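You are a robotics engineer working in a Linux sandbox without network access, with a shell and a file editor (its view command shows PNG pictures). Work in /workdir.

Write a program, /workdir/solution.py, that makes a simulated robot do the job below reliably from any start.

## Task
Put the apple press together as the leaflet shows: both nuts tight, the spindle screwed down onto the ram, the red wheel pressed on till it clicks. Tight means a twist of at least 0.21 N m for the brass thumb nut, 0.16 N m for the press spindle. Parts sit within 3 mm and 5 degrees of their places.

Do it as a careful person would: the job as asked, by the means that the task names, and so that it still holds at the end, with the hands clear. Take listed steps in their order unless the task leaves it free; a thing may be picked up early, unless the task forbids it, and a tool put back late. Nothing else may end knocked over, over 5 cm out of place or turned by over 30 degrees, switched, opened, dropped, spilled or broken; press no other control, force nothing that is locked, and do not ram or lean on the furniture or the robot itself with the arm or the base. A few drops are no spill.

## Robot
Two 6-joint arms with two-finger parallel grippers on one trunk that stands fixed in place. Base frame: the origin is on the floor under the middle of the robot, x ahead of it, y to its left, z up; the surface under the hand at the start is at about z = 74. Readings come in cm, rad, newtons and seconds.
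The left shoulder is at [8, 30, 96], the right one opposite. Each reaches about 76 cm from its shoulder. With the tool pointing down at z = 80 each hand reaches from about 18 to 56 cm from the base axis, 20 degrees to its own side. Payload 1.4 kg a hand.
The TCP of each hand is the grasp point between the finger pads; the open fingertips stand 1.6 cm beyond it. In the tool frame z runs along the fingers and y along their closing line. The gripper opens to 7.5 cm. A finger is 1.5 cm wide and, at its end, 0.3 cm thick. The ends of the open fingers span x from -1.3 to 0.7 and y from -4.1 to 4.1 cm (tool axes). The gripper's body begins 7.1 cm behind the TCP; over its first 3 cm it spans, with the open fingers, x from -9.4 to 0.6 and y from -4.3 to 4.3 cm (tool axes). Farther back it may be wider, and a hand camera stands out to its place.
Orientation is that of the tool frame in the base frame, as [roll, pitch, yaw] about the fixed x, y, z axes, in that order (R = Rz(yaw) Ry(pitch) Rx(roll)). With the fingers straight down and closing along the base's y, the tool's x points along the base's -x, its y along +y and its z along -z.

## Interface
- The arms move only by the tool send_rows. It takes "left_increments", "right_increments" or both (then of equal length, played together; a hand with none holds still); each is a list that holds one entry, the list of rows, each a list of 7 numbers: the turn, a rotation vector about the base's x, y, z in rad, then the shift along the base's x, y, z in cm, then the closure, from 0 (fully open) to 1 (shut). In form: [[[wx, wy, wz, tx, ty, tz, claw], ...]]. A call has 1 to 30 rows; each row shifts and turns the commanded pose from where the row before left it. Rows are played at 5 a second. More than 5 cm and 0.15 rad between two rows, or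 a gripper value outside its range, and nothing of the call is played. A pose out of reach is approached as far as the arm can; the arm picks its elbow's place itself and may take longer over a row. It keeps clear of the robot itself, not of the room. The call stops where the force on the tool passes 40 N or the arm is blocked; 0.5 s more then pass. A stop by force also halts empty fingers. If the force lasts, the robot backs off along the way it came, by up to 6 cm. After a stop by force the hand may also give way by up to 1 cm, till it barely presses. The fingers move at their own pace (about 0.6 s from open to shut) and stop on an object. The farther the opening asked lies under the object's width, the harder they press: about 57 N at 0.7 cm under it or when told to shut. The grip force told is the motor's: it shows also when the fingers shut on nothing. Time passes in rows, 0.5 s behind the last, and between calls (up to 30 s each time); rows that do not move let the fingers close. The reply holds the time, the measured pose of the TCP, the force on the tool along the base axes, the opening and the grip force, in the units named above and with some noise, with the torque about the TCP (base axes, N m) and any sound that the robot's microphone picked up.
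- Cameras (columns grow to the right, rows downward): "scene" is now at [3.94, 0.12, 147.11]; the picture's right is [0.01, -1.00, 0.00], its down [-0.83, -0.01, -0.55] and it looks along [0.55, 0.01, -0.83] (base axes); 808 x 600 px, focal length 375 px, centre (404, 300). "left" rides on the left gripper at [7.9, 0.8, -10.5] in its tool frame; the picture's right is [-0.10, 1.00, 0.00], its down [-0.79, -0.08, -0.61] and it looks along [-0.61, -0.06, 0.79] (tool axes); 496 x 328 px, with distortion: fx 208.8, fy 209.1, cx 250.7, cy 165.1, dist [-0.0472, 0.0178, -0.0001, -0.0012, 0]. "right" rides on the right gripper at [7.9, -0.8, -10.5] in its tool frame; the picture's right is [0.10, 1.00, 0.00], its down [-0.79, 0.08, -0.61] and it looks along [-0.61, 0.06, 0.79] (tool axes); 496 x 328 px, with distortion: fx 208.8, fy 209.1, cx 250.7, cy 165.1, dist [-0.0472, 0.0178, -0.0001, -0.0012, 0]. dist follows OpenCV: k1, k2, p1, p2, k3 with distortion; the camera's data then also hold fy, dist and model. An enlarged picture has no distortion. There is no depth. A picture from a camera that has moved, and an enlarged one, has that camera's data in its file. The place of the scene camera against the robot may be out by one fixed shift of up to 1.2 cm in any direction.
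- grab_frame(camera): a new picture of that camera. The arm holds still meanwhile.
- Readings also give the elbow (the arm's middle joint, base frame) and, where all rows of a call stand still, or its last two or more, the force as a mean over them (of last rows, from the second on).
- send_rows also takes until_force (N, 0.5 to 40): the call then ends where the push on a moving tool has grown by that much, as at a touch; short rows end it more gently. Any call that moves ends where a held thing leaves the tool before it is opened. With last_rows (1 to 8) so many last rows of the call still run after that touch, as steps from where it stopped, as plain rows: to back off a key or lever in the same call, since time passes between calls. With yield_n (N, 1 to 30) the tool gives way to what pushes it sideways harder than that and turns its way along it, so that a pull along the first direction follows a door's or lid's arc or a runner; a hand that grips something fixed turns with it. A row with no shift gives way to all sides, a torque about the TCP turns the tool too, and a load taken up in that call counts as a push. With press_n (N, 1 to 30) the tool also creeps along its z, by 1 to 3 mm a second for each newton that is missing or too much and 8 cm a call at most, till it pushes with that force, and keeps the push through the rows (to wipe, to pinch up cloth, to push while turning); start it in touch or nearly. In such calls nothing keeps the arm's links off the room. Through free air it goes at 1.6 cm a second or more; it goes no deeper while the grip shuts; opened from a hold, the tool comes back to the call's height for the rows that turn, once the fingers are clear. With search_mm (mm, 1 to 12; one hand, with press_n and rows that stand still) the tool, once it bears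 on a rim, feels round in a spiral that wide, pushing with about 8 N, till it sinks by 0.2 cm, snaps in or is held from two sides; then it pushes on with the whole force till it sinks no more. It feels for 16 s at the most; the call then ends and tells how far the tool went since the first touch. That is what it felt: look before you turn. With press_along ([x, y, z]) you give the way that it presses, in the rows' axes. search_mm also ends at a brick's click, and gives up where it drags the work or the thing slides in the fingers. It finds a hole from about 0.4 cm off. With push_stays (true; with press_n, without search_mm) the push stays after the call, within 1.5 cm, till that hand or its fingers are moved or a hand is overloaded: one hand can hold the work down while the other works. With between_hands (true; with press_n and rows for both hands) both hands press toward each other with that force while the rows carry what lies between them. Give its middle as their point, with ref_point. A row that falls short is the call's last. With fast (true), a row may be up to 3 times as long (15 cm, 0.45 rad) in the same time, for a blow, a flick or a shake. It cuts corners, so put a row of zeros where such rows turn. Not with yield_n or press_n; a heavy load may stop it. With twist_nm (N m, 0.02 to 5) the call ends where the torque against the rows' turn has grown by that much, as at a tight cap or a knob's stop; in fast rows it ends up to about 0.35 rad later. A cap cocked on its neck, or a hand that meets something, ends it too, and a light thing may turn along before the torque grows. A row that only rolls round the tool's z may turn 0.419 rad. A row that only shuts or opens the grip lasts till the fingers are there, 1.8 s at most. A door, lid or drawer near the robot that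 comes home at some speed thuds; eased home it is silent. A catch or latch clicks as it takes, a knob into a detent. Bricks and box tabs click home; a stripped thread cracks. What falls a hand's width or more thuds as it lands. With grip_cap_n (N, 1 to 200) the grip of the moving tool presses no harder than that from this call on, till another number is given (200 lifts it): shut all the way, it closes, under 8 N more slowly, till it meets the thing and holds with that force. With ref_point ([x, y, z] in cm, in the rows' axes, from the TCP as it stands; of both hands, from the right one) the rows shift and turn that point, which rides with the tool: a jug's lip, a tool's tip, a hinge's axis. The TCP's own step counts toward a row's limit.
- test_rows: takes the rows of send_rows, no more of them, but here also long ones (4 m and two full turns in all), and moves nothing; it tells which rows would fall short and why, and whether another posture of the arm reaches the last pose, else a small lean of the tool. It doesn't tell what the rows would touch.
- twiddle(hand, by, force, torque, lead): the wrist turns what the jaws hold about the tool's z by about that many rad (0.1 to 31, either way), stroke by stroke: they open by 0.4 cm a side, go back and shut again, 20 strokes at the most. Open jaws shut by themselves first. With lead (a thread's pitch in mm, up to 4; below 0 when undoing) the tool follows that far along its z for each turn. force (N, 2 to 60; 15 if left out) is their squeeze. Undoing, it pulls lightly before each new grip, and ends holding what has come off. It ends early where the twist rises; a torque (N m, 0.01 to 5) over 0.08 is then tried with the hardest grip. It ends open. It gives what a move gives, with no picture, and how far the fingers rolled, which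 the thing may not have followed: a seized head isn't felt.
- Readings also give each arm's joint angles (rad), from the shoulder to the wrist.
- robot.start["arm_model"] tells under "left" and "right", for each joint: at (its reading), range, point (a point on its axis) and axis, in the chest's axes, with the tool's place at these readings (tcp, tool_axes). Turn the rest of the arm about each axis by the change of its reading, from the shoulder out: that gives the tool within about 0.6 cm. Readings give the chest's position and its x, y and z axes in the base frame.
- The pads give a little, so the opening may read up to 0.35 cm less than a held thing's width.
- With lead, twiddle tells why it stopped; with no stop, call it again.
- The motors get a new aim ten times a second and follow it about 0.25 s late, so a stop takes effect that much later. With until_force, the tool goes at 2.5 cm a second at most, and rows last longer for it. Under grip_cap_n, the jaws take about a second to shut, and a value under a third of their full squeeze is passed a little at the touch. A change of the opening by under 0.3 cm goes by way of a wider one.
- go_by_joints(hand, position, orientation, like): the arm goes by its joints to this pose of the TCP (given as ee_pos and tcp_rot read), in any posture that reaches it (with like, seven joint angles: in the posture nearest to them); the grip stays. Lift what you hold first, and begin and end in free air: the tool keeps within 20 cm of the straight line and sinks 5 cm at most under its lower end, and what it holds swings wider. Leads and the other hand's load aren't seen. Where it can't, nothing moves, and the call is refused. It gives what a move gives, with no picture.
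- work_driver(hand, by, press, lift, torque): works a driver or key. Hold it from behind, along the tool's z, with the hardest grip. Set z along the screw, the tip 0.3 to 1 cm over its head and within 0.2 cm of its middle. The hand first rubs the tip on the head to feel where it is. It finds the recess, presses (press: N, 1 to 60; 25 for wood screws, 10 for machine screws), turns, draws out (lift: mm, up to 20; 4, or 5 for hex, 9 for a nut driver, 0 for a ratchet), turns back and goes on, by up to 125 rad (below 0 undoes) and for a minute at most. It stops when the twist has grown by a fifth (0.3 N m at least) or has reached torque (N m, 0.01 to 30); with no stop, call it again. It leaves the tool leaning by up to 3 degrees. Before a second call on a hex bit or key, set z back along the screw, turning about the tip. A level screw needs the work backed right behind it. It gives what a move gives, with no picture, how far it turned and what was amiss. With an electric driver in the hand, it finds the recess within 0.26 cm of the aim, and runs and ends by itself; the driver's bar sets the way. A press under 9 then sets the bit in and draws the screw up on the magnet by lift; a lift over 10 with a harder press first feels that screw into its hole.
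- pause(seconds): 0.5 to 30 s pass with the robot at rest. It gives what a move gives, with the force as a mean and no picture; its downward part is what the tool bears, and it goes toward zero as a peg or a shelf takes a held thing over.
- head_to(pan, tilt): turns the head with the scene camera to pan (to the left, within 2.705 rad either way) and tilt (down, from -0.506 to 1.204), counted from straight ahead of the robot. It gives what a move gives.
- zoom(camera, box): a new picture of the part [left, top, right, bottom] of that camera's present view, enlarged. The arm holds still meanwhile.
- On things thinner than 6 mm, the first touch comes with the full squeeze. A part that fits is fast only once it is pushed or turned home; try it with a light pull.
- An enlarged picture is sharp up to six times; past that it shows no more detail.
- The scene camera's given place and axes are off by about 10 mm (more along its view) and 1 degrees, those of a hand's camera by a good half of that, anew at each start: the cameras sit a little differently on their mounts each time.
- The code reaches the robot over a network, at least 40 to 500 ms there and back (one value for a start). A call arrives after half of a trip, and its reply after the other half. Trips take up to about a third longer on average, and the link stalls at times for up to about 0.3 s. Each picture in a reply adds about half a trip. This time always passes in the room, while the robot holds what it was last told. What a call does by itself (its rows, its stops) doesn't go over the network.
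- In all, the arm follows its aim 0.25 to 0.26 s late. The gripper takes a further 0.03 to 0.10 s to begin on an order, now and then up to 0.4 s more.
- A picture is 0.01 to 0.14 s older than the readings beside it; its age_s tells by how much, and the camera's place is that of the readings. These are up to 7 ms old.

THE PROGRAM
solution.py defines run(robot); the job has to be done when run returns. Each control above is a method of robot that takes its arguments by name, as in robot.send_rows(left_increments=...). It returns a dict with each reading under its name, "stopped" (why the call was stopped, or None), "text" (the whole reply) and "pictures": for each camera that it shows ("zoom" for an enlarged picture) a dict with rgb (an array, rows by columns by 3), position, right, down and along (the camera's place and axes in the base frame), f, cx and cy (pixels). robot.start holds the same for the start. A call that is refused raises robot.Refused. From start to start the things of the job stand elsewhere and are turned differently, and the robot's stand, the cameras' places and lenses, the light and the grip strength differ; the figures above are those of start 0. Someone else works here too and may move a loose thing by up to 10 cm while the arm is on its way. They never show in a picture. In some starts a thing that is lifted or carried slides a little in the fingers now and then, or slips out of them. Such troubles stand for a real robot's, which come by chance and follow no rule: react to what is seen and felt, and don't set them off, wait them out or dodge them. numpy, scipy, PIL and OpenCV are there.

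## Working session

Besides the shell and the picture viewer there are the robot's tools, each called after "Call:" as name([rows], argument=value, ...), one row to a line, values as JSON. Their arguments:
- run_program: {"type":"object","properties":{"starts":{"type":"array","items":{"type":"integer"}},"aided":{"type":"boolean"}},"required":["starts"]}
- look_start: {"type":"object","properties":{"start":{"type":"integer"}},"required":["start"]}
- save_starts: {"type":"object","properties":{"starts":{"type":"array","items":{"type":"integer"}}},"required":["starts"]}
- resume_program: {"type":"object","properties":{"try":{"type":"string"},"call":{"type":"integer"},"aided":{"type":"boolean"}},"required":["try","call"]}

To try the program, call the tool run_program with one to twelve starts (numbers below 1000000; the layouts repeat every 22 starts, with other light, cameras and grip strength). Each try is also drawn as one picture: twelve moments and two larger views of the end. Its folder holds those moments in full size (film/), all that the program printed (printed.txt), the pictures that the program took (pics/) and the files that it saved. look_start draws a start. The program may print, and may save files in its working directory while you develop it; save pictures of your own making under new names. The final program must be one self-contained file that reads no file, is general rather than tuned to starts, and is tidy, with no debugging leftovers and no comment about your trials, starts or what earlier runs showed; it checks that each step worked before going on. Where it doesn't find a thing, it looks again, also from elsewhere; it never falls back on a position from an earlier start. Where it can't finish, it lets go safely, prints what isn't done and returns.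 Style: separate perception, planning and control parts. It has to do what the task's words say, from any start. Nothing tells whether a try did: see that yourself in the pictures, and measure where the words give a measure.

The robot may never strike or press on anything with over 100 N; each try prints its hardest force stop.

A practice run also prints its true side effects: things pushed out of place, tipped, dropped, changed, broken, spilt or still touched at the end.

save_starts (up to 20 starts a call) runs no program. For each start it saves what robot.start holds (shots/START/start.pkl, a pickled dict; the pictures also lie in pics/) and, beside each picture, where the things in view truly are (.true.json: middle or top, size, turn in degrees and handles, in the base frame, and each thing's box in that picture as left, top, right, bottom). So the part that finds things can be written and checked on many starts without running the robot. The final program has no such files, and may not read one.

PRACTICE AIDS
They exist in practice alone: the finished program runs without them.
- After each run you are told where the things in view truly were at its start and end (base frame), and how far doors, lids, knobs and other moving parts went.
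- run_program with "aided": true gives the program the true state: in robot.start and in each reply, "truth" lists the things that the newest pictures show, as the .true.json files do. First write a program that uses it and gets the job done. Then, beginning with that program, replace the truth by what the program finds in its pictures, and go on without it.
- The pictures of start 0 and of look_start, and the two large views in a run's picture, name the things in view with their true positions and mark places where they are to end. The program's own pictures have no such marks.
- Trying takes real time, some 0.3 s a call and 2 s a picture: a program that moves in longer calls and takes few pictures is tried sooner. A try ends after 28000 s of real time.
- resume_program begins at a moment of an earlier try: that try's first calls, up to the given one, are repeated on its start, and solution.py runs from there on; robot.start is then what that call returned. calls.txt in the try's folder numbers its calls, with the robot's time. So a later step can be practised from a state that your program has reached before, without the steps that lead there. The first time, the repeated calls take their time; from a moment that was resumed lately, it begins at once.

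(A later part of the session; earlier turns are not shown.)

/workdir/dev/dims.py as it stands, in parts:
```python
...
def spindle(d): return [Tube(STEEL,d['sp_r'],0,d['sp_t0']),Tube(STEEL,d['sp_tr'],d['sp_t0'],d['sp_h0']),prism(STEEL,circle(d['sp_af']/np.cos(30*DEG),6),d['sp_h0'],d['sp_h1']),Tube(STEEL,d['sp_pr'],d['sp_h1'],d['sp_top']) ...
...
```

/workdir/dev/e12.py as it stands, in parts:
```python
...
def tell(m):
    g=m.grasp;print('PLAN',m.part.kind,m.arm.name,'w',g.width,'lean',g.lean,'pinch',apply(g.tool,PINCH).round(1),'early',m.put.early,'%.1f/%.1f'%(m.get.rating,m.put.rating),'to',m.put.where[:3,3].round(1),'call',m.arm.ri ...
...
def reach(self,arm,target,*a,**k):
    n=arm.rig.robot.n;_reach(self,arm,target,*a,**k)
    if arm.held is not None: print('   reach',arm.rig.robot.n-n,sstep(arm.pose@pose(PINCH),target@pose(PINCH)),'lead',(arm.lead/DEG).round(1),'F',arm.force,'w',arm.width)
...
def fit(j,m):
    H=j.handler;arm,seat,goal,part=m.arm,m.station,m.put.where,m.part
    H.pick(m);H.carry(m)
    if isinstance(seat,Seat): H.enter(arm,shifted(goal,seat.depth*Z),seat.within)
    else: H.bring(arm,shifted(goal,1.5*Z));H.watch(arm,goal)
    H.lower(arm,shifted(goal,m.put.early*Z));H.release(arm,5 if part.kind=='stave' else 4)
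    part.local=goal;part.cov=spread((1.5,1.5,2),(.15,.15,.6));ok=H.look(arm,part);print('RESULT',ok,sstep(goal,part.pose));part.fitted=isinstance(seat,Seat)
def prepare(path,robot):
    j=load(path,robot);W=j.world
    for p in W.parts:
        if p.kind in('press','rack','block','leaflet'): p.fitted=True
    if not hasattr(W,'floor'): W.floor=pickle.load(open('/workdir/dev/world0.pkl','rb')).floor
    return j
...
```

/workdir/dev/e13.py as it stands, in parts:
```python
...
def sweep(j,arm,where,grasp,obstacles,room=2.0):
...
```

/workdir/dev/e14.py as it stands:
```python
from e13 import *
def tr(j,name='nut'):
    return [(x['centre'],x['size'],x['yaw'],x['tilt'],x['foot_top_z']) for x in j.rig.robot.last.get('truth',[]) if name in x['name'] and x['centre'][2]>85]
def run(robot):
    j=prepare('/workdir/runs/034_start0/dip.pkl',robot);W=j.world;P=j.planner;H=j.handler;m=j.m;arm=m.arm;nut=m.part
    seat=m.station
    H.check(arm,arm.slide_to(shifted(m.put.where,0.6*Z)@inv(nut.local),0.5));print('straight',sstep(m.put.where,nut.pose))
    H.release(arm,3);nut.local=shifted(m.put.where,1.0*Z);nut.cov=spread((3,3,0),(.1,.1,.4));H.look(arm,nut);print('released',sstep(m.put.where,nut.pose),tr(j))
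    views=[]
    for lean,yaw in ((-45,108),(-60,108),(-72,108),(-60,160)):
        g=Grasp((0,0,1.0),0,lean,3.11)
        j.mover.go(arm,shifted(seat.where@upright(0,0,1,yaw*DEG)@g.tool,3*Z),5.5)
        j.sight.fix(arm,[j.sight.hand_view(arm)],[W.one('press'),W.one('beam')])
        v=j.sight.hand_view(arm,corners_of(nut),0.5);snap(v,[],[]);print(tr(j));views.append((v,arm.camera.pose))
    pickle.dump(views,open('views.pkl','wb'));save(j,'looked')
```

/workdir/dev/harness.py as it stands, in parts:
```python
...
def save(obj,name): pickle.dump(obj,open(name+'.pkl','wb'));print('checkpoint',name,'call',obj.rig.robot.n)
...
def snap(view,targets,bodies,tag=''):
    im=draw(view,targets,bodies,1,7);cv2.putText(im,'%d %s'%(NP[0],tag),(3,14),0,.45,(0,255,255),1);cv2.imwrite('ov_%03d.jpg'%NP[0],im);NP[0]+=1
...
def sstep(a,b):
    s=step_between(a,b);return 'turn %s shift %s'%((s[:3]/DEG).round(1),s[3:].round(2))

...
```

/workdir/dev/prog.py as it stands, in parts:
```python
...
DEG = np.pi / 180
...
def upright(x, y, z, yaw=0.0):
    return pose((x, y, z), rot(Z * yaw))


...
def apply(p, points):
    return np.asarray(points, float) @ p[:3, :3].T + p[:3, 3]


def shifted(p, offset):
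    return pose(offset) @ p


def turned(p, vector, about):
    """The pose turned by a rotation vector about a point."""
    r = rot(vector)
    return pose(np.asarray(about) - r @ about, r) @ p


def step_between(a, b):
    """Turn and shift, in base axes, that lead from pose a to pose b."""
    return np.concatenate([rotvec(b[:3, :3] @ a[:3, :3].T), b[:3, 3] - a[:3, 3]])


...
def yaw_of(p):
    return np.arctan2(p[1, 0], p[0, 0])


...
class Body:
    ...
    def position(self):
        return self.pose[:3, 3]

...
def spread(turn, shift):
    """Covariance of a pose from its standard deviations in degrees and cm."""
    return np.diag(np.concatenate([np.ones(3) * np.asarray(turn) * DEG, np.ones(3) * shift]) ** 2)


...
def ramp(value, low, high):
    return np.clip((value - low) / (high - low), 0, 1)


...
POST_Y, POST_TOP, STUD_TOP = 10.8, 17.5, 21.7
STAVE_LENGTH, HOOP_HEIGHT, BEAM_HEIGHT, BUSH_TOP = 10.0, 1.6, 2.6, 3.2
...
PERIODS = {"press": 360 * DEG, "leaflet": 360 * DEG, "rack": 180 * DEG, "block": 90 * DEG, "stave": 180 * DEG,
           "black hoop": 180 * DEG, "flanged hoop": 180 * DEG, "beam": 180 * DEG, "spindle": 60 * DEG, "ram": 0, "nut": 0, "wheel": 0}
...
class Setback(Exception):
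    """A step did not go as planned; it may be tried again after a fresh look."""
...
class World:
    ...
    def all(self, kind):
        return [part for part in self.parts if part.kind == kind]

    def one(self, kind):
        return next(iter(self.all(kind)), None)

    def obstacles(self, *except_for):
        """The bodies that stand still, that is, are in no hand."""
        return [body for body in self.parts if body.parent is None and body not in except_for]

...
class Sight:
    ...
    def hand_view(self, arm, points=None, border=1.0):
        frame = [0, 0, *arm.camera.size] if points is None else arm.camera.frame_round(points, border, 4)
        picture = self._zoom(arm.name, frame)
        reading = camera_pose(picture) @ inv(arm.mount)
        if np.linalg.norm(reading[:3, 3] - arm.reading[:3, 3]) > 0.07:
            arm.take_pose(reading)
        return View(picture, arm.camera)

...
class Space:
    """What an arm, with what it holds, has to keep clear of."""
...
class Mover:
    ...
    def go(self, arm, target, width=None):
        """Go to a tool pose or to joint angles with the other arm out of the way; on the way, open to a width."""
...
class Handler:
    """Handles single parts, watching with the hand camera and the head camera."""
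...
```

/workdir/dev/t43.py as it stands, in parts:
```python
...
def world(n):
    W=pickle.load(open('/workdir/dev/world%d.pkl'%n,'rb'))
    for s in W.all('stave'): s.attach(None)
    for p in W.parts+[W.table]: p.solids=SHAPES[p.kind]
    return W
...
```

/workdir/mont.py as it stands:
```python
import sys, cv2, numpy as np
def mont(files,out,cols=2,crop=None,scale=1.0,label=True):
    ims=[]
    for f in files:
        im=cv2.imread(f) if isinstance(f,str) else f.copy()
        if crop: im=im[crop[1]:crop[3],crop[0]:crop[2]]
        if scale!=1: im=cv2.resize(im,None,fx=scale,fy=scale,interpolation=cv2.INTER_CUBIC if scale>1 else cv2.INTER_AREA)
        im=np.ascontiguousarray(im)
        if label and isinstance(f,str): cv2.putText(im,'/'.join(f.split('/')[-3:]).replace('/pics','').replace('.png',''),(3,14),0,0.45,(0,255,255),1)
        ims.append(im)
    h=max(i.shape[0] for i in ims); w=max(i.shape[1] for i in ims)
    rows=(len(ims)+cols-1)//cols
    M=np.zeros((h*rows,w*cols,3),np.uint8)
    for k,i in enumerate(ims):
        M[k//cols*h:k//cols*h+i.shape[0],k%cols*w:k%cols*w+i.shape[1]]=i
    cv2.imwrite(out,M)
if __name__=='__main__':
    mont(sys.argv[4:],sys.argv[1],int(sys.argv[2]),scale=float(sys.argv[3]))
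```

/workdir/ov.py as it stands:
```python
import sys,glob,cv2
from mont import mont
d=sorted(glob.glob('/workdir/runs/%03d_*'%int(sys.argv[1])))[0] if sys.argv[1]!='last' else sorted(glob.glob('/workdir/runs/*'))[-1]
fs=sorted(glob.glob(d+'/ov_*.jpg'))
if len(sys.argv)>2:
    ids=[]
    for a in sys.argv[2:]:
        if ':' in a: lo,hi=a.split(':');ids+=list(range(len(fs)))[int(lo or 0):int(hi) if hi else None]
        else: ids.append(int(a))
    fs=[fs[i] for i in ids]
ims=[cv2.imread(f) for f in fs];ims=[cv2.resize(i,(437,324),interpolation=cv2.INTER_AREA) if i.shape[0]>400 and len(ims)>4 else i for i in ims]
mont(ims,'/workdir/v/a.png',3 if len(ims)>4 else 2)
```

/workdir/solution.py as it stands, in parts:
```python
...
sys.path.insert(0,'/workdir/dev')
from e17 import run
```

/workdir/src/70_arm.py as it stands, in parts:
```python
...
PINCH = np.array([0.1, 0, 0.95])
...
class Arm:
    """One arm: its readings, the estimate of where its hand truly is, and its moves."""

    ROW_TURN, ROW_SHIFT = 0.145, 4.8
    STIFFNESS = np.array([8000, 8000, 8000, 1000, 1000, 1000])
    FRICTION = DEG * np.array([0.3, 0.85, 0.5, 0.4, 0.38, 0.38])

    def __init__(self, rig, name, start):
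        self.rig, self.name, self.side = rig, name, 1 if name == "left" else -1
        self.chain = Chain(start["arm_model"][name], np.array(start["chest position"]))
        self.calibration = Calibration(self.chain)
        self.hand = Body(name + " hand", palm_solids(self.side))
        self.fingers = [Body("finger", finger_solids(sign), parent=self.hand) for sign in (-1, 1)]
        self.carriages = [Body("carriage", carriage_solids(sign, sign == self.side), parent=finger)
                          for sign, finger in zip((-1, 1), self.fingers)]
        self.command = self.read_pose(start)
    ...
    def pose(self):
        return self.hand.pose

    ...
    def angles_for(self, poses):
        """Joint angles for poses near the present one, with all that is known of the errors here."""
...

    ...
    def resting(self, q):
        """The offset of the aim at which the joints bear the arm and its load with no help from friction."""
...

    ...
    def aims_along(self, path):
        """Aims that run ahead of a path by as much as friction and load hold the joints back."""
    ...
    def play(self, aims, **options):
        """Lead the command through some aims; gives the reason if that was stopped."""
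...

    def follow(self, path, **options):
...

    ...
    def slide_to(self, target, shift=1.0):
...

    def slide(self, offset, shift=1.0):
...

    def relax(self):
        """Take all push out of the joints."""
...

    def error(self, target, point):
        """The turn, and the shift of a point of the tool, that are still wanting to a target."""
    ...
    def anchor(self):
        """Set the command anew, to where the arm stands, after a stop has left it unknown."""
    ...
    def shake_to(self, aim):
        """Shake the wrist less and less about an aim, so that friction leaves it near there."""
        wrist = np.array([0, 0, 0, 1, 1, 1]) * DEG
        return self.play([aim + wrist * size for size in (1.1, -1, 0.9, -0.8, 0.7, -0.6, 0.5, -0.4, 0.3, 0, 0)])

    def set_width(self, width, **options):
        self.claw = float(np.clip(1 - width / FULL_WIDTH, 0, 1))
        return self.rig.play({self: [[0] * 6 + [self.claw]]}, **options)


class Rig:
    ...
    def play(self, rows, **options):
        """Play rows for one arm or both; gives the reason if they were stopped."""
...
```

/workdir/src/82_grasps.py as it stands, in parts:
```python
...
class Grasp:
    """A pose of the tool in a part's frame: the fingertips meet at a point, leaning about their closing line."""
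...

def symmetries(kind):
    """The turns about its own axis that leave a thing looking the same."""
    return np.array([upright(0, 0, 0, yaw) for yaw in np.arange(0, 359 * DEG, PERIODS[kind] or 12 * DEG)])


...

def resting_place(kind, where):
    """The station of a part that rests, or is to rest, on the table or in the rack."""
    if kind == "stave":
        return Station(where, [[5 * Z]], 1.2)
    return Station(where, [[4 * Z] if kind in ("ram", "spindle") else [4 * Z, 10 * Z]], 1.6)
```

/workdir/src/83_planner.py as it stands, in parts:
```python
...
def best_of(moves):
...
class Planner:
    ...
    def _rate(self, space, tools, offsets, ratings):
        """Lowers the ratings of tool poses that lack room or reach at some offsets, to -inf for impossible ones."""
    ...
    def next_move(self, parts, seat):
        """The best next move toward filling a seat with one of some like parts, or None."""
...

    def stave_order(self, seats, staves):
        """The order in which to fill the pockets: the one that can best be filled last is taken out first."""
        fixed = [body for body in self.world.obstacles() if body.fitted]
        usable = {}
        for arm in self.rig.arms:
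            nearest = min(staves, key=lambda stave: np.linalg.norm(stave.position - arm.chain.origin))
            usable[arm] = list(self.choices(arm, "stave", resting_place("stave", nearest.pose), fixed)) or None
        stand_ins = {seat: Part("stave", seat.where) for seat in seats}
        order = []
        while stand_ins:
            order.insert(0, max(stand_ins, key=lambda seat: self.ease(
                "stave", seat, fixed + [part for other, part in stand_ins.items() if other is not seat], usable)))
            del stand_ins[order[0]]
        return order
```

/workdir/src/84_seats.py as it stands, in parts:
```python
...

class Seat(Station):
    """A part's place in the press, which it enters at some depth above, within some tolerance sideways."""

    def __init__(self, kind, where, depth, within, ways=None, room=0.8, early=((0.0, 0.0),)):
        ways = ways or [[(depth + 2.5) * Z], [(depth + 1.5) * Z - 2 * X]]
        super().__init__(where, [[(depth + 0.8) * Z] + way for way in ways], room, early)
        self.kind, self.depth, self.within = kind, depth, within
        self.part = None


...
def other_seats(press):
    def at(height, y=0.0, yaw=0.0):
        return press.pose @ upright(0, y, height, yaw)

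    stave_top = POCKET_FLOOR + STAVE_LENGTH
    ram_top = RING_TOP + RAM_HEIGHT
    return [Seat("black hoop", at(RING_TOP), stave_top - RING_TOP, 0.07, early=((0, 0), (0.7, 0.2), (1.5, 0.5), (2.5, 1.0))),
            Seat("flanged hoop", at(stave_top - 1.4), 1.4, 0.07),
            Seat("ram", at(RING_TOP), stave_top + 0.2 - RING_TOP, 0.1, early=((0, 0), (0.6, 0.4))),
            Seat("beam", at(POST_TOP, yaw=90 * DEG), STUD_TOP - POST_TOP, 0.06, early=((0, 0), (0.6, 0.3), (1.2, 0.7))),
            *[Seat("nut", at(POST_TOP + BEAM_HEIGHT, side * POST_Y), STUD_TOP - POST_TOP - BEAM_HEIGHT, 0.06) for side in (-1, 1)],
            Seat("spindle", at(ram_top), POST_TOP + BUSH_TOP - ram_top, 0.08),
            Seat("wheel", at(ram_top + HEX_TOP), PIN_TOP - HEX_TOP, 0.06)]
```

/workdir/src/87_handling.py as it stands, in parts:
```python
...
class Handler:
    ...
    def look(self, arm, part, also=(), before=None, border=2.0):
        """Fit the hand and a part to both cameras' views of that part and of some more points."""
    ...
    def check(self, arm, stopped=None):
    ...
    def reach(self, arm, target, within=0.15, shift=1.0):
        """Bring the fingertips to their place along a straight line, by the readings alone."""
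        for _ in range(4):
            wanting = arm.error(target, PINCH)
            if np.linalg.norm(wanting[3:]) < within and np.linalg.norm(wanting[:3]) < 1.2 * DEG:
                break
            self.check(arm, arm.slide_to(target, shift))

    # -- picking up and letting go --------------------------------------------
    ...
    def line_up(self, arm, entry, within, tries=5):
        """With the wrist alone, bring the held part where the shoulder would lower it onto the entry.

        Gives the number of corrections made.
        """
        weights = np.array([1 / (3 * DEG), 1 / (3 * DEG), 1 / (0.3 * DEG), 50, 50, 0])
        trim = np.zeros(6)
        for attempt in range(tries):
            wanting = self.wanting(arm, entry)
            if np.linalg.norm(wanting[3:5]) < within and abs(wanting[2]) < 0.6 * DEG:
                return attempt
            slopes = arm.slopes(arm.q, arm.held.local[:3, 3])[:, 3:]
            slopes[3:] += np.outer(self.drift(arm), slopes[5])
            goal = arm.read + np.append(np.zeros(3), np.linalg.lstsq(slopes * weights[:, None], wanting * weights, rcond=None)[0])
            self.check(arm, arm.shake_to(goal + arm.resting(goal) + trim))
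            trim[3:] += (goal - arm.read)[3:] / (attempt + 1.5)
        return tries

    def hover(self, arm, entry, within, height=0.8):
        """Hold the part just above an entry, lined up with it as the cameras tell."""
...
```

```bash
cd /workdir; python3 - <<'E'
p='src/70_arm.py';s=open(p).read()
s=s.replace('''    def set_width(self''','''    def settle_to(self, aim):
        """Rise a little and come down on an aim anew, shaking the other joints; small moves would stick and jump."""
        lead, lift = self.FRICTION * (0, 1, 1, 0, 0, 0), DEG * np.array([0, 0.65, 0.5, 0, 0, 0])
        shake = DEG * np.array([0.5, 0, 0, 1, 1, 1])
        return self.play([aim + shake * size + lead * (1 if k > 2 else -1) - lift * ramp(k, 8, 2) for k, size in enumerate(self.SHAKE)])

    def set_width(self''')
s=s.replace('''        wrist = np.array([0, 0, 0, 1, 1, 1]) * DEG
        return self.play([aim + wrist * size for size in (1.1, -1, 0.9, -0.8, 0.7, -0.6, 0.5, -0.4, 0.3, 0, 0)])''','''        return self.play([aim + DEG * np.array([0, 0, 0, 1, 1, 1]) * size for size in self.SHAKE])''')
s=s.replace('''0.38, 0.38])
''','''0.38, 0.38])
    SHAKE = (1.1, -1, 0.9, -0.8, 0.7, -0.6, 0.5, -0.4, 0.3, 0, 0)
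''')
open(p,'w').write(s)
p='src/87_handling.py';s=open(p).read()
s=s.replace('''        for _ in range(4):
            wanting = arm.error(target, PINCH)
            if np.linalg.norm(wanting[3:]) < within and np.linalg.norm(wanting[:3]) < 1.2 * DEG:
                break
            self.check(arm, arm.slide_to(target, shift))
''','''        trim = np.zeros(6)
        for attempt in range(5):
            wanting = arm.error(target, PINCH)
            miss = max(np.linalg.norm(wanting[3:]), 8 * np.linalg.norm(wanting[:3]))
            if miss < within + 0.02 * attempt:
                break
            if miss > 0.7 and attempt < 2:
                self.check(arm, arm.slide_to(target, shift))
            else:
                goal = arm.angles_for(target)
                self.check(arm, arm.settle_to(goal + arm.resting(goal) + trim))
                trim += np.clip(0.45 * (goal - arm.q), -0.3 * DEG, 0.3 * DEG)
''')
open(p,'w').write(s)
p='src/83_planner.py';s=open(p).read()
s=s.replace('''    def stave_order(self''','''    def sweep(self, part, seat):
        """The best way to turn a part clockwise on its seat, stroke by stroke, or None."""
        step, count = 4 * DEG, 90
        wheres = np.array([seat.where @ upright(0, 0, 0, -k * step) for k in range(count)])
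        sweeps = []
        for arm, grasp in itertools.product(self.rig.arms, TURNING_GRASPS[part.kind]):
            space = Space(arm, self.world.obstacles(part), grasp.width + Sweep.ROOM)
            ratings = np.tile(self._rate(space, wheres @ grasp.tool, [0 * Z, (seat.thread.travel + 1) * Z], np.zeros(count)), 2)
            for first, length in itertools.product(range(count), range(8, 32)):
                rating = 0.07 * length + ratings[first:first + length + 1].min() + grasp.merit
                if np.isfinite(rating):
                    sweeps.append(Sweep(rating, arm, grasp, wheres[first], length * step))
        return best_of(sweeps)

    def stave_order(self''')
open(p,'w').write(s)
p='src/82_grasps.py';s=open(p).read()
s=s.replace('''

def symmetries(kind):''','''TURNING_GRASPS = {"nut": [Grasp(1.1 * Z, 0, -lean, 3.08, -0.003 * lean) for lean in (35, 45, 55, 65)],
                  "spindle": [Grasp(8.1 * Z, 30, -lean, 3.2, -0.003 * lean) for lean in (40, 50, 60, 70)]}


def symmetries(kind):''')
s=s.replace('''def resting_place(kind''','''class Sweep:
    """One arm turns a part by some angle with each stroke, beginning with the grasp at a pose."""

    ROOM = 2.0

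    def __init__(self, rating, arm, grasp, where, angle):
        self.rating, self.arm, self.grasp, self.where, self.angle = rating, arm, grasp, where, angle


def resting_place(kind''')
open(p,'w').write(s)
p='src/84_seats.py';s=open(p).read()
s=s.replace('''class Seat(Station):''','''class Thread:
    """A screw thread: its pitch and travel, the twist (N m) to tighten it by, and a grip (N) that slips not far above that."""

    def __init__(self, pitch, travel, twist, grip):
        self.pitch, self.travel, self.twist, self.grip = pitch, travel, twist, grip


THREADS = {"nut": Thread(0.125, 0.72, 0.38, 38), "spindle": Thread(0.4, 1.5, 0.3, 22)}


class Seat(Station):''')
s=s.replace('''        self.kind, self.depth, self.within = kind, depth, within
''','''        self.kind, self.depth, self.within, self.thread = kind, depth, within, THREADS.get(kind)
''')
s=s.replace('''STUD_TOP - POST_TOP - BEAM_HEIGHT, 0.06) for side in (-1, 1)],''','''STUD_TOP - POST_TOP - BEAM_HEIGHT, 0.06,
                   early=((THREADS["nut"].travel, 0),)) for side in (-1, 1)],''')
s=s.replace('''POST_TOP + BUSH_TOP - ram_top, 0.08),''','''POST_TOP + BUSH_TOP - ram_top, 0.08, early=((THREADS["spindle"].travel, 0),)),''')
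open(p,'w').write(s)
E
cat > src/88_fastening.py <<'E'


# =============================================================================
# Control: screwing parts down
# =============================================================================

class Fastener:
    """Turns nuts and the spindle. The tool leans, so each stroke swings the whole hand round the thread's axis."""

    FRICTION_TWIST = 0.15

    def __init__(self, handler):
        self.handler, self.mover, self.rig = handler, handler.mover, handler.rig

    @staticmethod
    def _arc(arm, tool, axis, angle, drop, step):
        shares = np.linspace(0, 1, int(abs(angle) / step) + 2)[1:]
        return arm.angles_for(np.array([shifted(turned(tool, Z * angle * k, axis), -Z * drop * k) for k in shares]))

    def _height(self, arm, part, seat):
        """How far a part on its thread stands above its seat."""
        part.cov = spread((0.4, 0.4, 20 if PERIODS[part.kind] else 0), (0.06, 0.06, 0.2))
        if not self.handler.look(arm, part):
            raise Setback(f"the {part.kind} is not seen on its thread")
        return part.position[2] - seat.where[2, 3]

    def screw(self, part, seat, sweep):
        """Screw a part that rests on its thread down till it is tight."""
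        arm, thread, width = sweep.arm, seat.thread, sweep.grasp.width + sweep.ROOM
        drop = thread.pitch * sweep.angle / (2 * np.pi)

        def start():
            return pose(part.position, sweep.where[:3, :3]) @ sweep.grasp.tool

        self.mover.go(arm, shifted(start(), 2.5 * Z), width)
        arm.anchor()
        for stroke in range(int(1.6 * thread.travel / drop) + 6):
            if stroke % 3 == 0 or part.position[2] - seat.where[2, 3] < 2 * drop + 0.1:
                height = self._height(arm, part, seat)
                print('  stroke',stroke,'height %.2f'%height,'yaw %.0f'%(yaw_of(part.pose)/DEG))
            self.handler.reach(arm, start(), 0.3, 0.7)
            tight, angle = self._stroke(arm, part, thread, sweep, height < drop + 0.1)
            height -= drop * angle / sweep.angle
            part.local = shifted(part.pose @ upright(0, 0, 0, -angle), (max(height, 0) + seat.where[2, 3] - part.position[2]) * Z)
            arm.relax()
            arm.set_width(width, grip_cap_n=200)
            if tight:
                return self.handler.check(arm, arm.slide(3 * Z))
            self.handler.check(arm, arm.follow(self._arc(arm, turned(start(), -Z * angle, part.position), part.position, angle, 0, 8 * DEG)))
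        raise Setback(f"the {part.kind} does not get tight")

    def _stroke(self, arm, part, thread, sweep, feeling):
        """Grip and turn; when feeling for the end, in short steps. Gives whether it is tight, and the angle turned."""
        arm.set_width(0, grip_cap_n=thread.grip)
        if not 2.4 < arm.width < 3.4:
            raise Setback(f"the fingers did not close on the {part.kind}")
        first, drop = arm.pose, thread.pitch * sweep.angle / (2 * np.pi)
        aims = arm.aims_along(self._arc(arm, first, part.position, -sweep.angle, drop + 0.05, (4 if feeling else 6) * DEG))
        for batch in [[aim] for aim in aims] if feeling else [aims]:
            self.handler.check(arm, arm.play(batch))
            angle = -step_between(first, arm.pose)[2]
            print('     %.0f Tz %.2f'%(angle/DEG,arm.torque[2]),arm.force,'w',arm.width,arm.squeeze,(apply(arm.pose,PINCH)-part.position).round(2))
            if feeling and arm.torque[2] > thread.twist + self.FRICTION_TWIST:
                return True, angle
        return False, angle
E
python3 build.py; cat > dev/e18.py <<'E'
from e15 import *
def run(robot):
    j=prepare('/workdir/runs/037_start0/k4.pkl',robot);W=j.world;P=j.planner;H=j.handler;m=j.m;arm=m.arm;nut=m.part
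    arm.set_width(5.2,grip_cap_n=200);arm.slide(4*Z);nut.fitted=True
    seats=other_seats(W.one('press'));F=Fastener(H)
    for seat in seats[5:7]:
        while True:
            m=P.next_move([s for s in W.all(seat.kind) if not s.fitted],seat);tell(m);fit(j,m);j.m=m;save(j,'c%d'%j.rig.robot.n)
            if m.station is seat: break
        print(tr(j,seat.kind))
        sw=P.sweep(m.part,seat);print('SWEEP',sw.arm.name,sw.grasp.lean,sw.angle/DEG,sw.rating)
        F.screw(m.part,seat,sw);H.look(sw.arm,m.part);print(tr(j,seat.kind));save(j,'c%d'%j.rig.robot.n)
E
sed -i 's/from e17 import run/from e18 import run/' solution.py; sed -i 's/part.local=goal;part.cov/part.local=shifted(goal,seat.thread.travel*Z) if getattr(seat,"thread",0) else goal;part.cov/' dev/e12.py
```

```text
(no output)
```

Call:
resume_program(try="037_start0", call=909, aided=true)

```text
start 0: the program crashed; ended at 1622 s after 13 calls; force stops 0; side effects: none; picture: runs/039_start0/film.png
truly, at the start (base frame, cm): oak stave middle [34.3, 33.3, 79.6], turned -90.0 degrees; oak stave middle [34.3, 29.1, 79.6], turned -90.0 degrees; oak stave middle [34.3, 24.9, 79.6], turned -90.0 degrees; oak stave middle [34.3, 20.7, 79.6], turned -90.0 degrees; oak stave middle [39.5, 33.3, 79.6], turned -90.0 degrees; oak stave middle [39.5, 29.1, 79.6], turned -90.0 degrees; oak stave middle [39.5, 24.9, 79.6], turned -90.0 degrees; oak stave middle [39.5, 20.7, 79.6], turned -90.0 degrees; oak stave middle [44.7, 33.3, 79.6], turned -90.0 degrees; oak stave middle [44.7, 29.1, 79.6], turned -90.0 degrees; oak stave middle [44.7, 24.9, 79.6], turned -90.0 degrees; oak stave middle [44.7, 20.7, 79.6], turned -90.0 degrees; black hoop middle [58.7, 24.9, 74.8], turned 89.0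 degrees; flanged hoop middle [63.2, -29.2, 74.8], turned 173.0 degrees; pressing ram middle [40.4, -19.7, 78.9], turned 99.0 degrees; cross beam middle [30.8, -25.8, 75.6], turned -90.0 degrees
truly, at the end (base frame, cm): oak stave middle [47.2, 2.8, 83.0], turned -120.0 degrees; oak stave middle [52.0, 5.6, 83.0], turned 180.0 degrees; oak stave middle [49.2, -4.8, 83.0], turned 150.0 degrees; oak stave middle [56.8, -2.8, 83.0], turned -120.0 degrees; oak stave middle [54.8, 4.9, 83.0], turned -30.0 degrees; oak stave middle [56.9, 2.8, 83.0], turned -60.0 degrees; oak stave middle [47.2, -2.8, 83.0], turned 120.0 degrees; oak stave middle [54.8, -4.8, 83.0], turned -150.0 degrees; oak stave middle [46.4, 0.0, 83.0], turned -90.0 degrees; oak stave middle [43.5, 12.2, 75.2], turned 175.0 degrees; black hoop middle [52.2, 0.0, 80.8], turned 0.0 degrees; flanged hoop middle [52.1, 0.1, 87.4], turned 180.0 degrees; pressing ram middle [52.2, 0.1, 84.9], turned 111.0 degrees; cross beam middle [52.0, -0.1, 93.1], turned -90.0 degrees; brass thumb nut middle [52.0, -10.8, 94.9], turned 62.0 degrees; brass thumb nut middle [47.8, -36.0, 74.8], turned -51.0 degrees
Traceback (most recent call last):
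  File "/workdir/dev/e18.py", line 8, in run
    m=P.next_move([s for s in W.all(seat.kind) if not s.fitted],seat);tell(m);fit(j,m);j.m=m;save(j,'c%d'%j.rig.robot.n)
                                                                              ~~~^^^^^
  File "/workdir/dev/e12.py", line 11, in fit
    H.pick(m);H.carry(m)
    ~~~~~~^^^
  File "/workdir/dev/prog.py", line 2120, in pick
    self.check(arm, arm.slide(way[0], 0.7))
    ~~~~~~~~~~^^^^^^^^^^^^^^^^^^^^^^^^^^^^^
  File "/workdir/dev/prog.py", line 2081, in check
    raise Setback(f"the {arm.held.kind} slipped out of the fingers")
prog.Setback: the nut slipped out of the fingers
```

```bash
cd /workdir; cat runs/039_start0/log.txt | cut -c1-190
```

```text
PLAN nut right w 3.08 lean -46 pinch [0.  0.  1.1] early 0.72 -0.3/-0.2 to [52.2 10.7 94.1] call 911
 fix 0 r ok block 0.99/88 nut 0.99/102 | hand turn [ 0.   0.  -0.1] shift [-0.02  0.03 -0.01] | turn [-0. -0.  0.] shift [-0.13  0.09  0.  ] 0.2s
 fix 2 r ok block 0.93/287 nut 1.00/42 | hand turn [-0.  -0.1  0.1] shift [ 0.03 -0.01 -0.01] | turn [ 0.  0. -0.] shift [-0.03  0.01 -0.  ] 0.2s
```

```bash
cd /workdir; python3 ov.py 39; tail -14 runs/039_start0/calls.txt | tr '\n' ';'
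```

```text
909 1600.2 s send_rows;910 1601.2 s send_rows;911 1602.8 s send_rows;912 1610.4 s send_rows;913 1612.2 s send_rows;914 1613.2 s go_by_joints;915 1613.5 s zoom;916 1613.9 s zoom;917 1615.7 s send_rows;918 1616.0 s zoom;919 1616.4 s zoom;920 1618.8 s send_rows;921 1620.0 s send_rows;922 1622.0 s send_rows;
```

View /workdir/v/a.png

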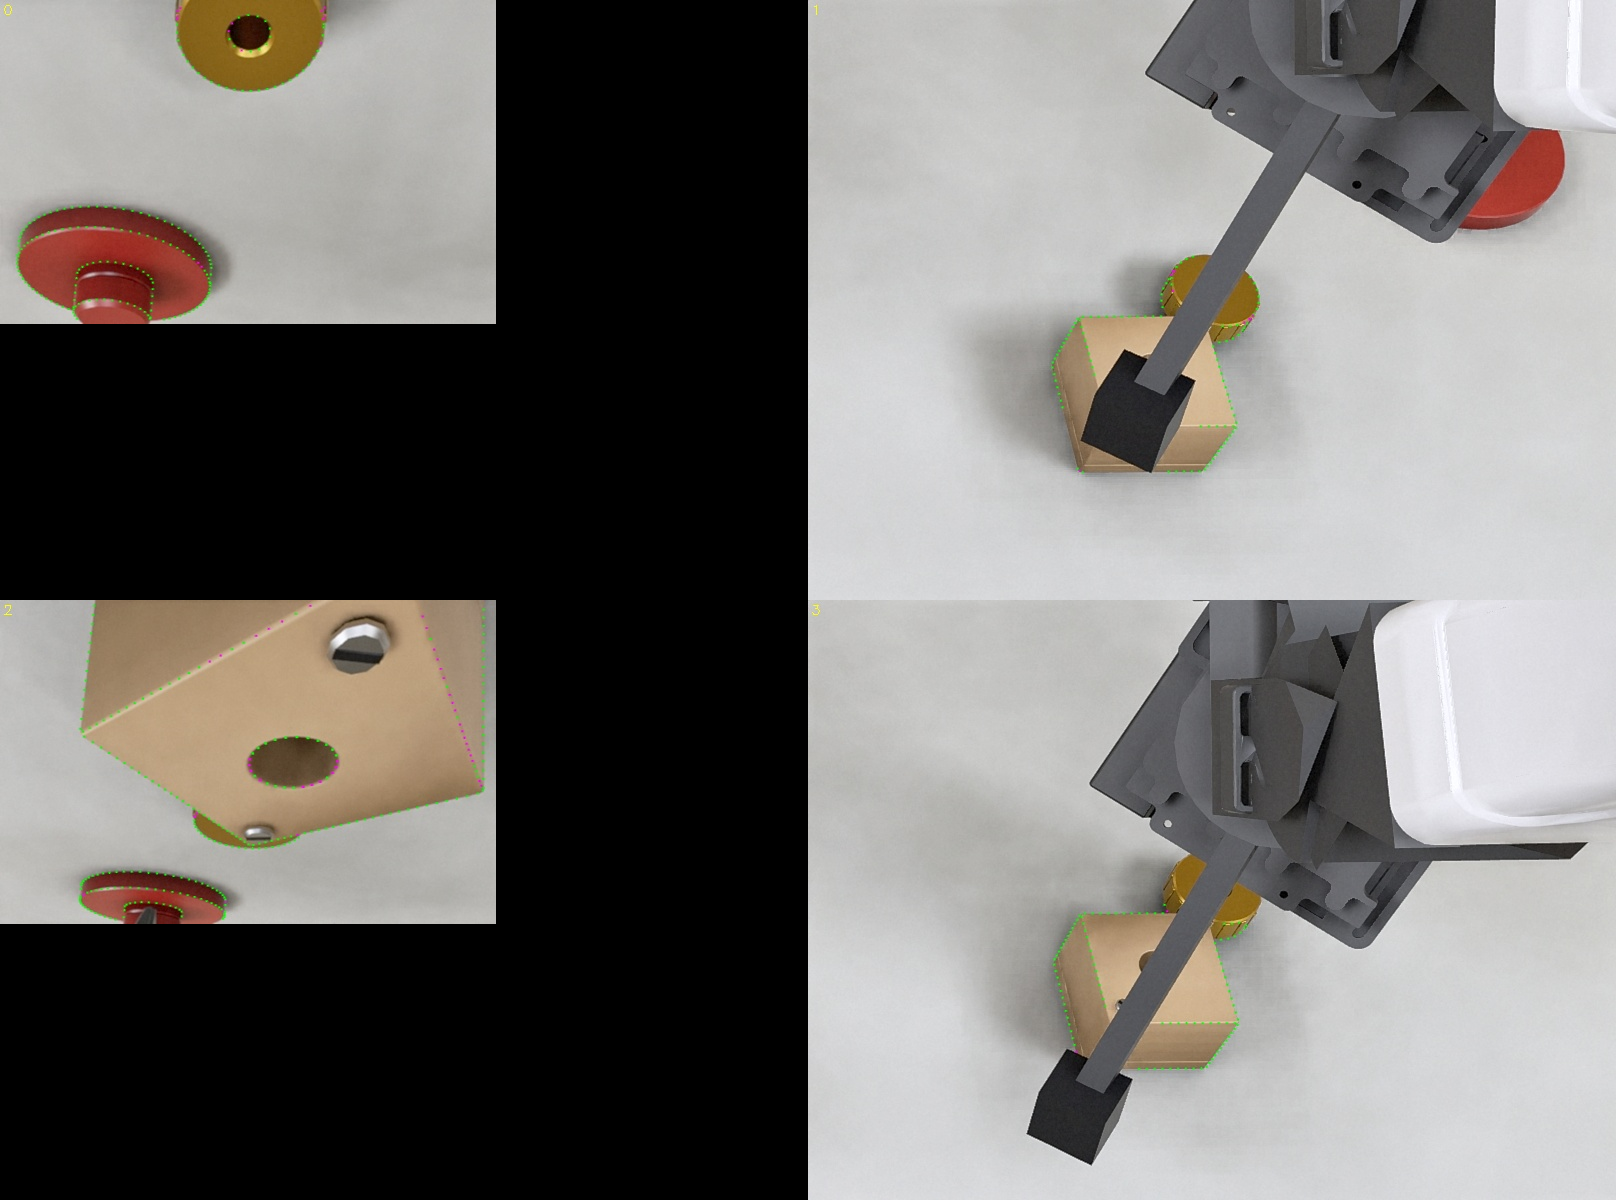

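```bash
cd /workdir; cat >> dev/e15.py <<'E'
_take=Handler._take
def take(arm,part,grasp,in_hand):
    print('   take',sstep(inv(grasp.tool),in_hand),'w',arm.width,'F',arm.force);_take(arm,part,grasp,in_hand)
Handler._take=staticmethod(take)
_check=Handler.check
def check(self,arm,stopped=None):
    try: _check(self,arm,stopped)
    except Setback as e:
        print('   CHECK',e,'|',stopped,'w',arm.width,arm.hold_width,[l for l in arm.rig.text.split('\n') if not l.startswith(('left','right','chest','head'))]);snap(self.sight.hand_view(arm),[],[]);raise
Handler.check=check
E
```

```text
(no output)
```

Call:
resume_program(try="037_start0", call=909, aided=true)

```text
start 0: the program crashed; ended at 1817 s after 106 calls; force stops 0; side effects: press nut2 is still touched; picture: runs/040_start0/film.png
truly, at the start (base frame, cm): oak stave middle [34.3, 33.3, 79.6], turned -90.0 degrees; oak stave middle [34.3, 29.1, 79.6], turned -90.0 degrees; oak stave middle [34.3, 24.9, 79.6], turned -90.0 degrees; oak stave middle [34.3, 20.7, 79.6], turned -90.0 degrees; oak stave middle [39.5, 33.3, 79.6], turned -90.0 degrees; oak stave middle [39.5, 29.1, 79.6], turned -90.0 degrees; oak stave middle [39.5, 24.9, 79.6], turned -90.0 degrees; oak stave middle [39.5, 20.7, 79.6], turned -90.0 degrees; oak stave middle [44.7, 33.3, 79.6], turned -90.0 degrees; oak stave middle [44.7, 29.1, 79.6], turned -90.0 degrees; oak stave middle [44.7, 24.9, 79.6], turned -90.0 degrees; oak stave middle [44.7, 20.7, 79.6], turned -90.0 degrees; black hoop middle [58.7, 24.9, 74.8], turned 89.0 degrees; flanged hoop middle [63.2, -29.2, 74.8], turned 173.0 degrees; pressing ram middle [40.4, -19.7, 78.9], turned 99.0 degrees; cross beam middle [30.8, -25.8, 75.6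], turned -90.0 degrees
truly, at the end (base frame, cm): oak stave middle [47.2, 2.8, 83.0], turned -120.0 degrees; oak stave middle [52.0, 5.6, 83.0], turned 180.0 degrees; oak stave middle [49.2, -4.8, 83.0], turned 150.0 degrees; oak stave middle [56.8, -2.8, 83.0], turned -120.0 degrees; oak stave middle [54.8, 4.9, 83.0], turned -30.0 degrees; oak stave middle [56.9, 2.8, 83.0], turned -60.0 degrees; oak stave middle [47.2, -2.8, 83.0], turned 120.0 degrees; oak stave middle [54.8, -4.8, 83.0], turned -150.0 degrees; oak stave middle [46.4, 0.0, 83.0], turned -90.0 degrees; oak stave middle [43.5, 12.2, 75.2], turned 175.0 degrees; black hoop middle [52.2, 0.0, 80.8], turned 0.0 degrees; flanged hoop middle [52.1, 0.1, 87.4], turned 180.0 degrees; pressing ram middle [52.2, 0.1, 84.9], turned 111.0 degrees; cross beam middle [52.0, -0.1, 93.1], turned -90.0 degrees; brass thumb nut middle [52.4, 11.1, 96.5], turned 21.0 degrees; red wheel middle [55.5, -47.3, 75.3], turned 129.0 degrees
Traceback (most recent call last):
  File "/workdir/dev/e18.py", line 8, in run
    m=P.next_move([s for s in W.all(seat.kind) if not s.fitted],seat);tell(m);fit(j,m);j.m=m;save(j,'c%d'%j.rig.robot.n)
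                                                                              ~~~^^^^^
  File "/workdir/dev/e12.py", line 12, in fit
    if isinstance(seat,Seat): H.enter(arm,shifted(goal,seat.depth*Z),seat.within)
                              ~~~~~~~^^^^^^^^^^^^^^^^^^^^^^^^^^^^^^^^^^^^^^^^^^^^
  File "/workdir/dev/prog.py", line 2228, in enter
    raise Setback(f"the {arm.held.kind} does not go into its place")
prog.Setback: the nut does not go into its place
```

```bash
cd /workdir; cat runs/040_start0/log.txt | cut -c1-190
```

```text
PLAN nut right w 3.08 lean -46 pinch [0.  0.  1.1] early 0.72 -0.3/-0.2 to [52.2 10.7 94.1] call 911
 fix 0 r ok block 0.99/91 nut 0.97/94 | hand turn [-0. -0. -0.] shift [0.   0.02 0.05] | turn [-0. -0.  0.] shift [-0.13  0.09  0.  ] 0.2s
 fix 2 r ok block 0.93/288 nut 1.00/41 | hand turn [-0.  -0.   0.1] shift [ 0.01 -0.07 -0.04] | turn [ 0.  0. -0.] shift [-0.03  0.01 -0.  ] 0.2s
   take turn [-0.  -0.3  0.2] shift [-0.16  0.02 -0.07] w 3.01 F [ 0.  -0.6  3. ]
   reach 0 turn [-0.2  0.2 -0.2] shift [ 0.04 -0.18 -0.3 ] lead [ 0.   0.8  0.2  0.2  0.3 -0.3] F [-12.3 -10.8  -6.1] w 2.82
 fix 4 r ok press 0.99/93 nut 0.97/96 | hand turn [0.1 0.1 0. ] shift [-0.1   0.08  0.03] | turn [-0.  -0.3  0. ] shift [-0.14 -0.02  0.12] 0.4s
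   reach 2 turn [ 0.1 -0.1 -0.1] shift [0.1  0.   0.15] lead [ 0.   0.9  0.   0.2 -0.1 -0. ] F [-4.4 -4.5 -1.6] w 2.82
 fix 6 r ok press 0.95/138 nut 0.98/97 | hand turn [0.  0.1 0. ] shift [ 0.06 -0.14  0.03] | turn [-0.  -0.1  0. ] shift [-0.01 -0.01  0.02] 0.3s
 fix 8 r ok press 0.98/133 nut 0.96/95 | hand turn [0. 0. 0.] shift [ 0.01 -0.04  0.03] | turn [-0. -0.  0.] shift [-0.01 -0.02  0.02] 0.4s
   before dip [-0.02  0.04] [-0.5   0.02 -0.1 ] h 0.99
   after dip [-0.3  -0.2  -0.07] [-0.25 -0.17  0.01]
   reach 2 turn [ 0.1 -0.2 -0.1] shift [-0.03  0.    0.25] lead [-0.   0.6  0.4  0.1 -0.1  0. ] F [6.6 5.3 2.1] w 2.82
 fix 10 r ok press 0.96/136 nut 0.98/97 | hand turn [0.1 0.1 0. ] shift [-0.17  0.07 -0.02] | turn [-0. -0.  0.] shift [-0.   -0.01  0.  ] 0.4s
 fix 12 r ok press 0.97/106 nut 0.99/98 | hand turn [0. 0. 0.] shift [-0.    0.01  0.05] | turn [-0. -0.  0.] shift [-0.01 -0.01  0.01] 0.3s
   before dip [-0.04 -0.05] [-0.1   0.48  0.03] h 2.12
   after dip [-0.4  -0.37 -0.02] [ 0.71 -0.39  0.08]
   reach 2 turn [ 0.3 -0.2 -0.2] shift [ 0.06 -0.07  0.26] lead [ 0.   0.4  0.8 -0.2 -0.1  0.1] F [6.7 6.6 3.2] w 2.82
 fix 14 r ok press 0.93/134 nut 0.98/97 | hand turn [ 0.   0.1 -0. ] shift [ 0.07 -0.12  0.02] | turn [-0.  0.  0.] shift [ 0.   -0.01  0.  ] 0.3s
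 fix 16 r ok press 0.97/136 nut 0.97/96 | hand turn [0.  0.1 0. ] shift [-0.03 -0.04 -0.05] | turn [-0. -0.  0.] shift [ 0.   -0.01  0.  ] 0.3s
   before dip [ 0.02 -0.  ] [-0.17 -0.42 -0.04] h 0.68
   after dip [-0.4  -0.4   0.01] [-0.31 -0.21 -0.01]
   reach 3 turn [-0.1 -0.1  0.1] shift [-0.01 -0.01 -0.09] lead [ 0.1  0.7  0.9 -0.3 -0.1 -0.1] F [-2.2 -2.1  0.4] w 2.82
 fix 18 r ok press 0.98/133 nut 0.98/97 | hand turn [0.  0.1 0. ] shift [-0.08  0.05  0.07] | turn [-0.  0.  0.] shift [-0.   -0.01 -0.  ] 0.3s
 fix 20 r ok press 0.96/94 nut 0.99/93 | hand turn [0. 0. 0.] shift [ 0.01 -0.02  0.01] | turn [-0.1 -0.   0.1] shift [-0.   -0.01  0.  ] 0.3s
   before dip [0.01 0.  ] [-0.34  0.35  0.12] h 2.77
   after dip [-0.25 -0.21 -0.03] [ 1.07 -1.13  0.17]
   reach 3 turn [ 0.1 -0.3  0.1] shift [0.04 0.04 0.17] lead [ 0.1  0.6  0.6 -0.3 -0.  -0.2] F [-3.5 -3.7 -2.8] w 2.82
 fix 22 r ok press 0.98/141 nut 0.98/97 | hand turn [0.  0.1 0. ] shift [-0.01 -0.04  0.03] | turn [-0.   0.   0.1] shift [ 0.01 -0.01 -0.  ] 0.3s
 fix 24 r ok press 0.98/131 nut 0.99/98 | hand turn [0.  0.1 0. ] shift [-0.01 -0.05 -0.05] | turn [-0.1  0.   0.1] shift [-0.   -0.01  0.  ] 0.3s
   before dip [0.   0.03] [-0.09 -0.27 -0.06] h 0.90
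   after dip [-0.34 -0.25 -0.  ] [ 0.03 -0.38  0.04]
   reach 2 turn [-0.1 -0.   0.1] shift [-0.07  0.01  0.03] lead [ 0.1  0.7  0.5  0.1  0.  -0.1] F [-3.4 -3.4 -0.6] w 2.78
 fix 26 r ok press 0.98/134 nut 1.00/97 | hand turn [0. 0. 0.] shift [ 0.   -0.02  0.04] | turn [-0.1 -0.   0.1] shift [-0.   -0.01  0.01] 0.3s
 fix 28 r ok press 0.96/110 nut 1.00/97 | hand turn [0.  0.1 0. ] shift [-0.02 -0.02  0.  ] | turn [-0.1  0.   0.1] shift [ 0.   -0.01  0.  ] 0.4s
   before dip [-0.09 -0.01] [-0.75 -0.    0.05] h 2.06
   after dip [-0.37 -0.26 -0.  ] [ 0.09 -0.96  0.04]
   reach 2 turn [-0.  -0.4  0.2] shift [0.04 0.05 0.27] lead [ 0.   0.8  0.   0.2 -0.1 -0.3] F [-5.3 -4.3 -1.6] w 2.78
 fix 30 r ok press 0.95/138 nut 1.00/97 | hand turn [0.  0.1 0. ] shift [-0.09  0.02  0.03] | turn [-0.1 -0.   0.1] shift [ 0.01 -0.01 -0.01] 0.4s
 fix 32 r ok press 0.97/116 nut 0.99/96 | hand turn [0. 0. 0.] shift [ 0.02 -0.02  0.01] | turn [-0.1  0.   0.1] shift [-0.   -0.01 -0.  ] 0.2s
   before dip [0.01 0.03] [-0.2  -0.13 -0.04] h 1.27
   after dip [-0.24 -0.22 -0.  ] [ 0.21 -0.64 -0.08]
```

```bash
cd /workdir; python3 ov.py 40 8 9 16 17
```

```text
(no output)
```

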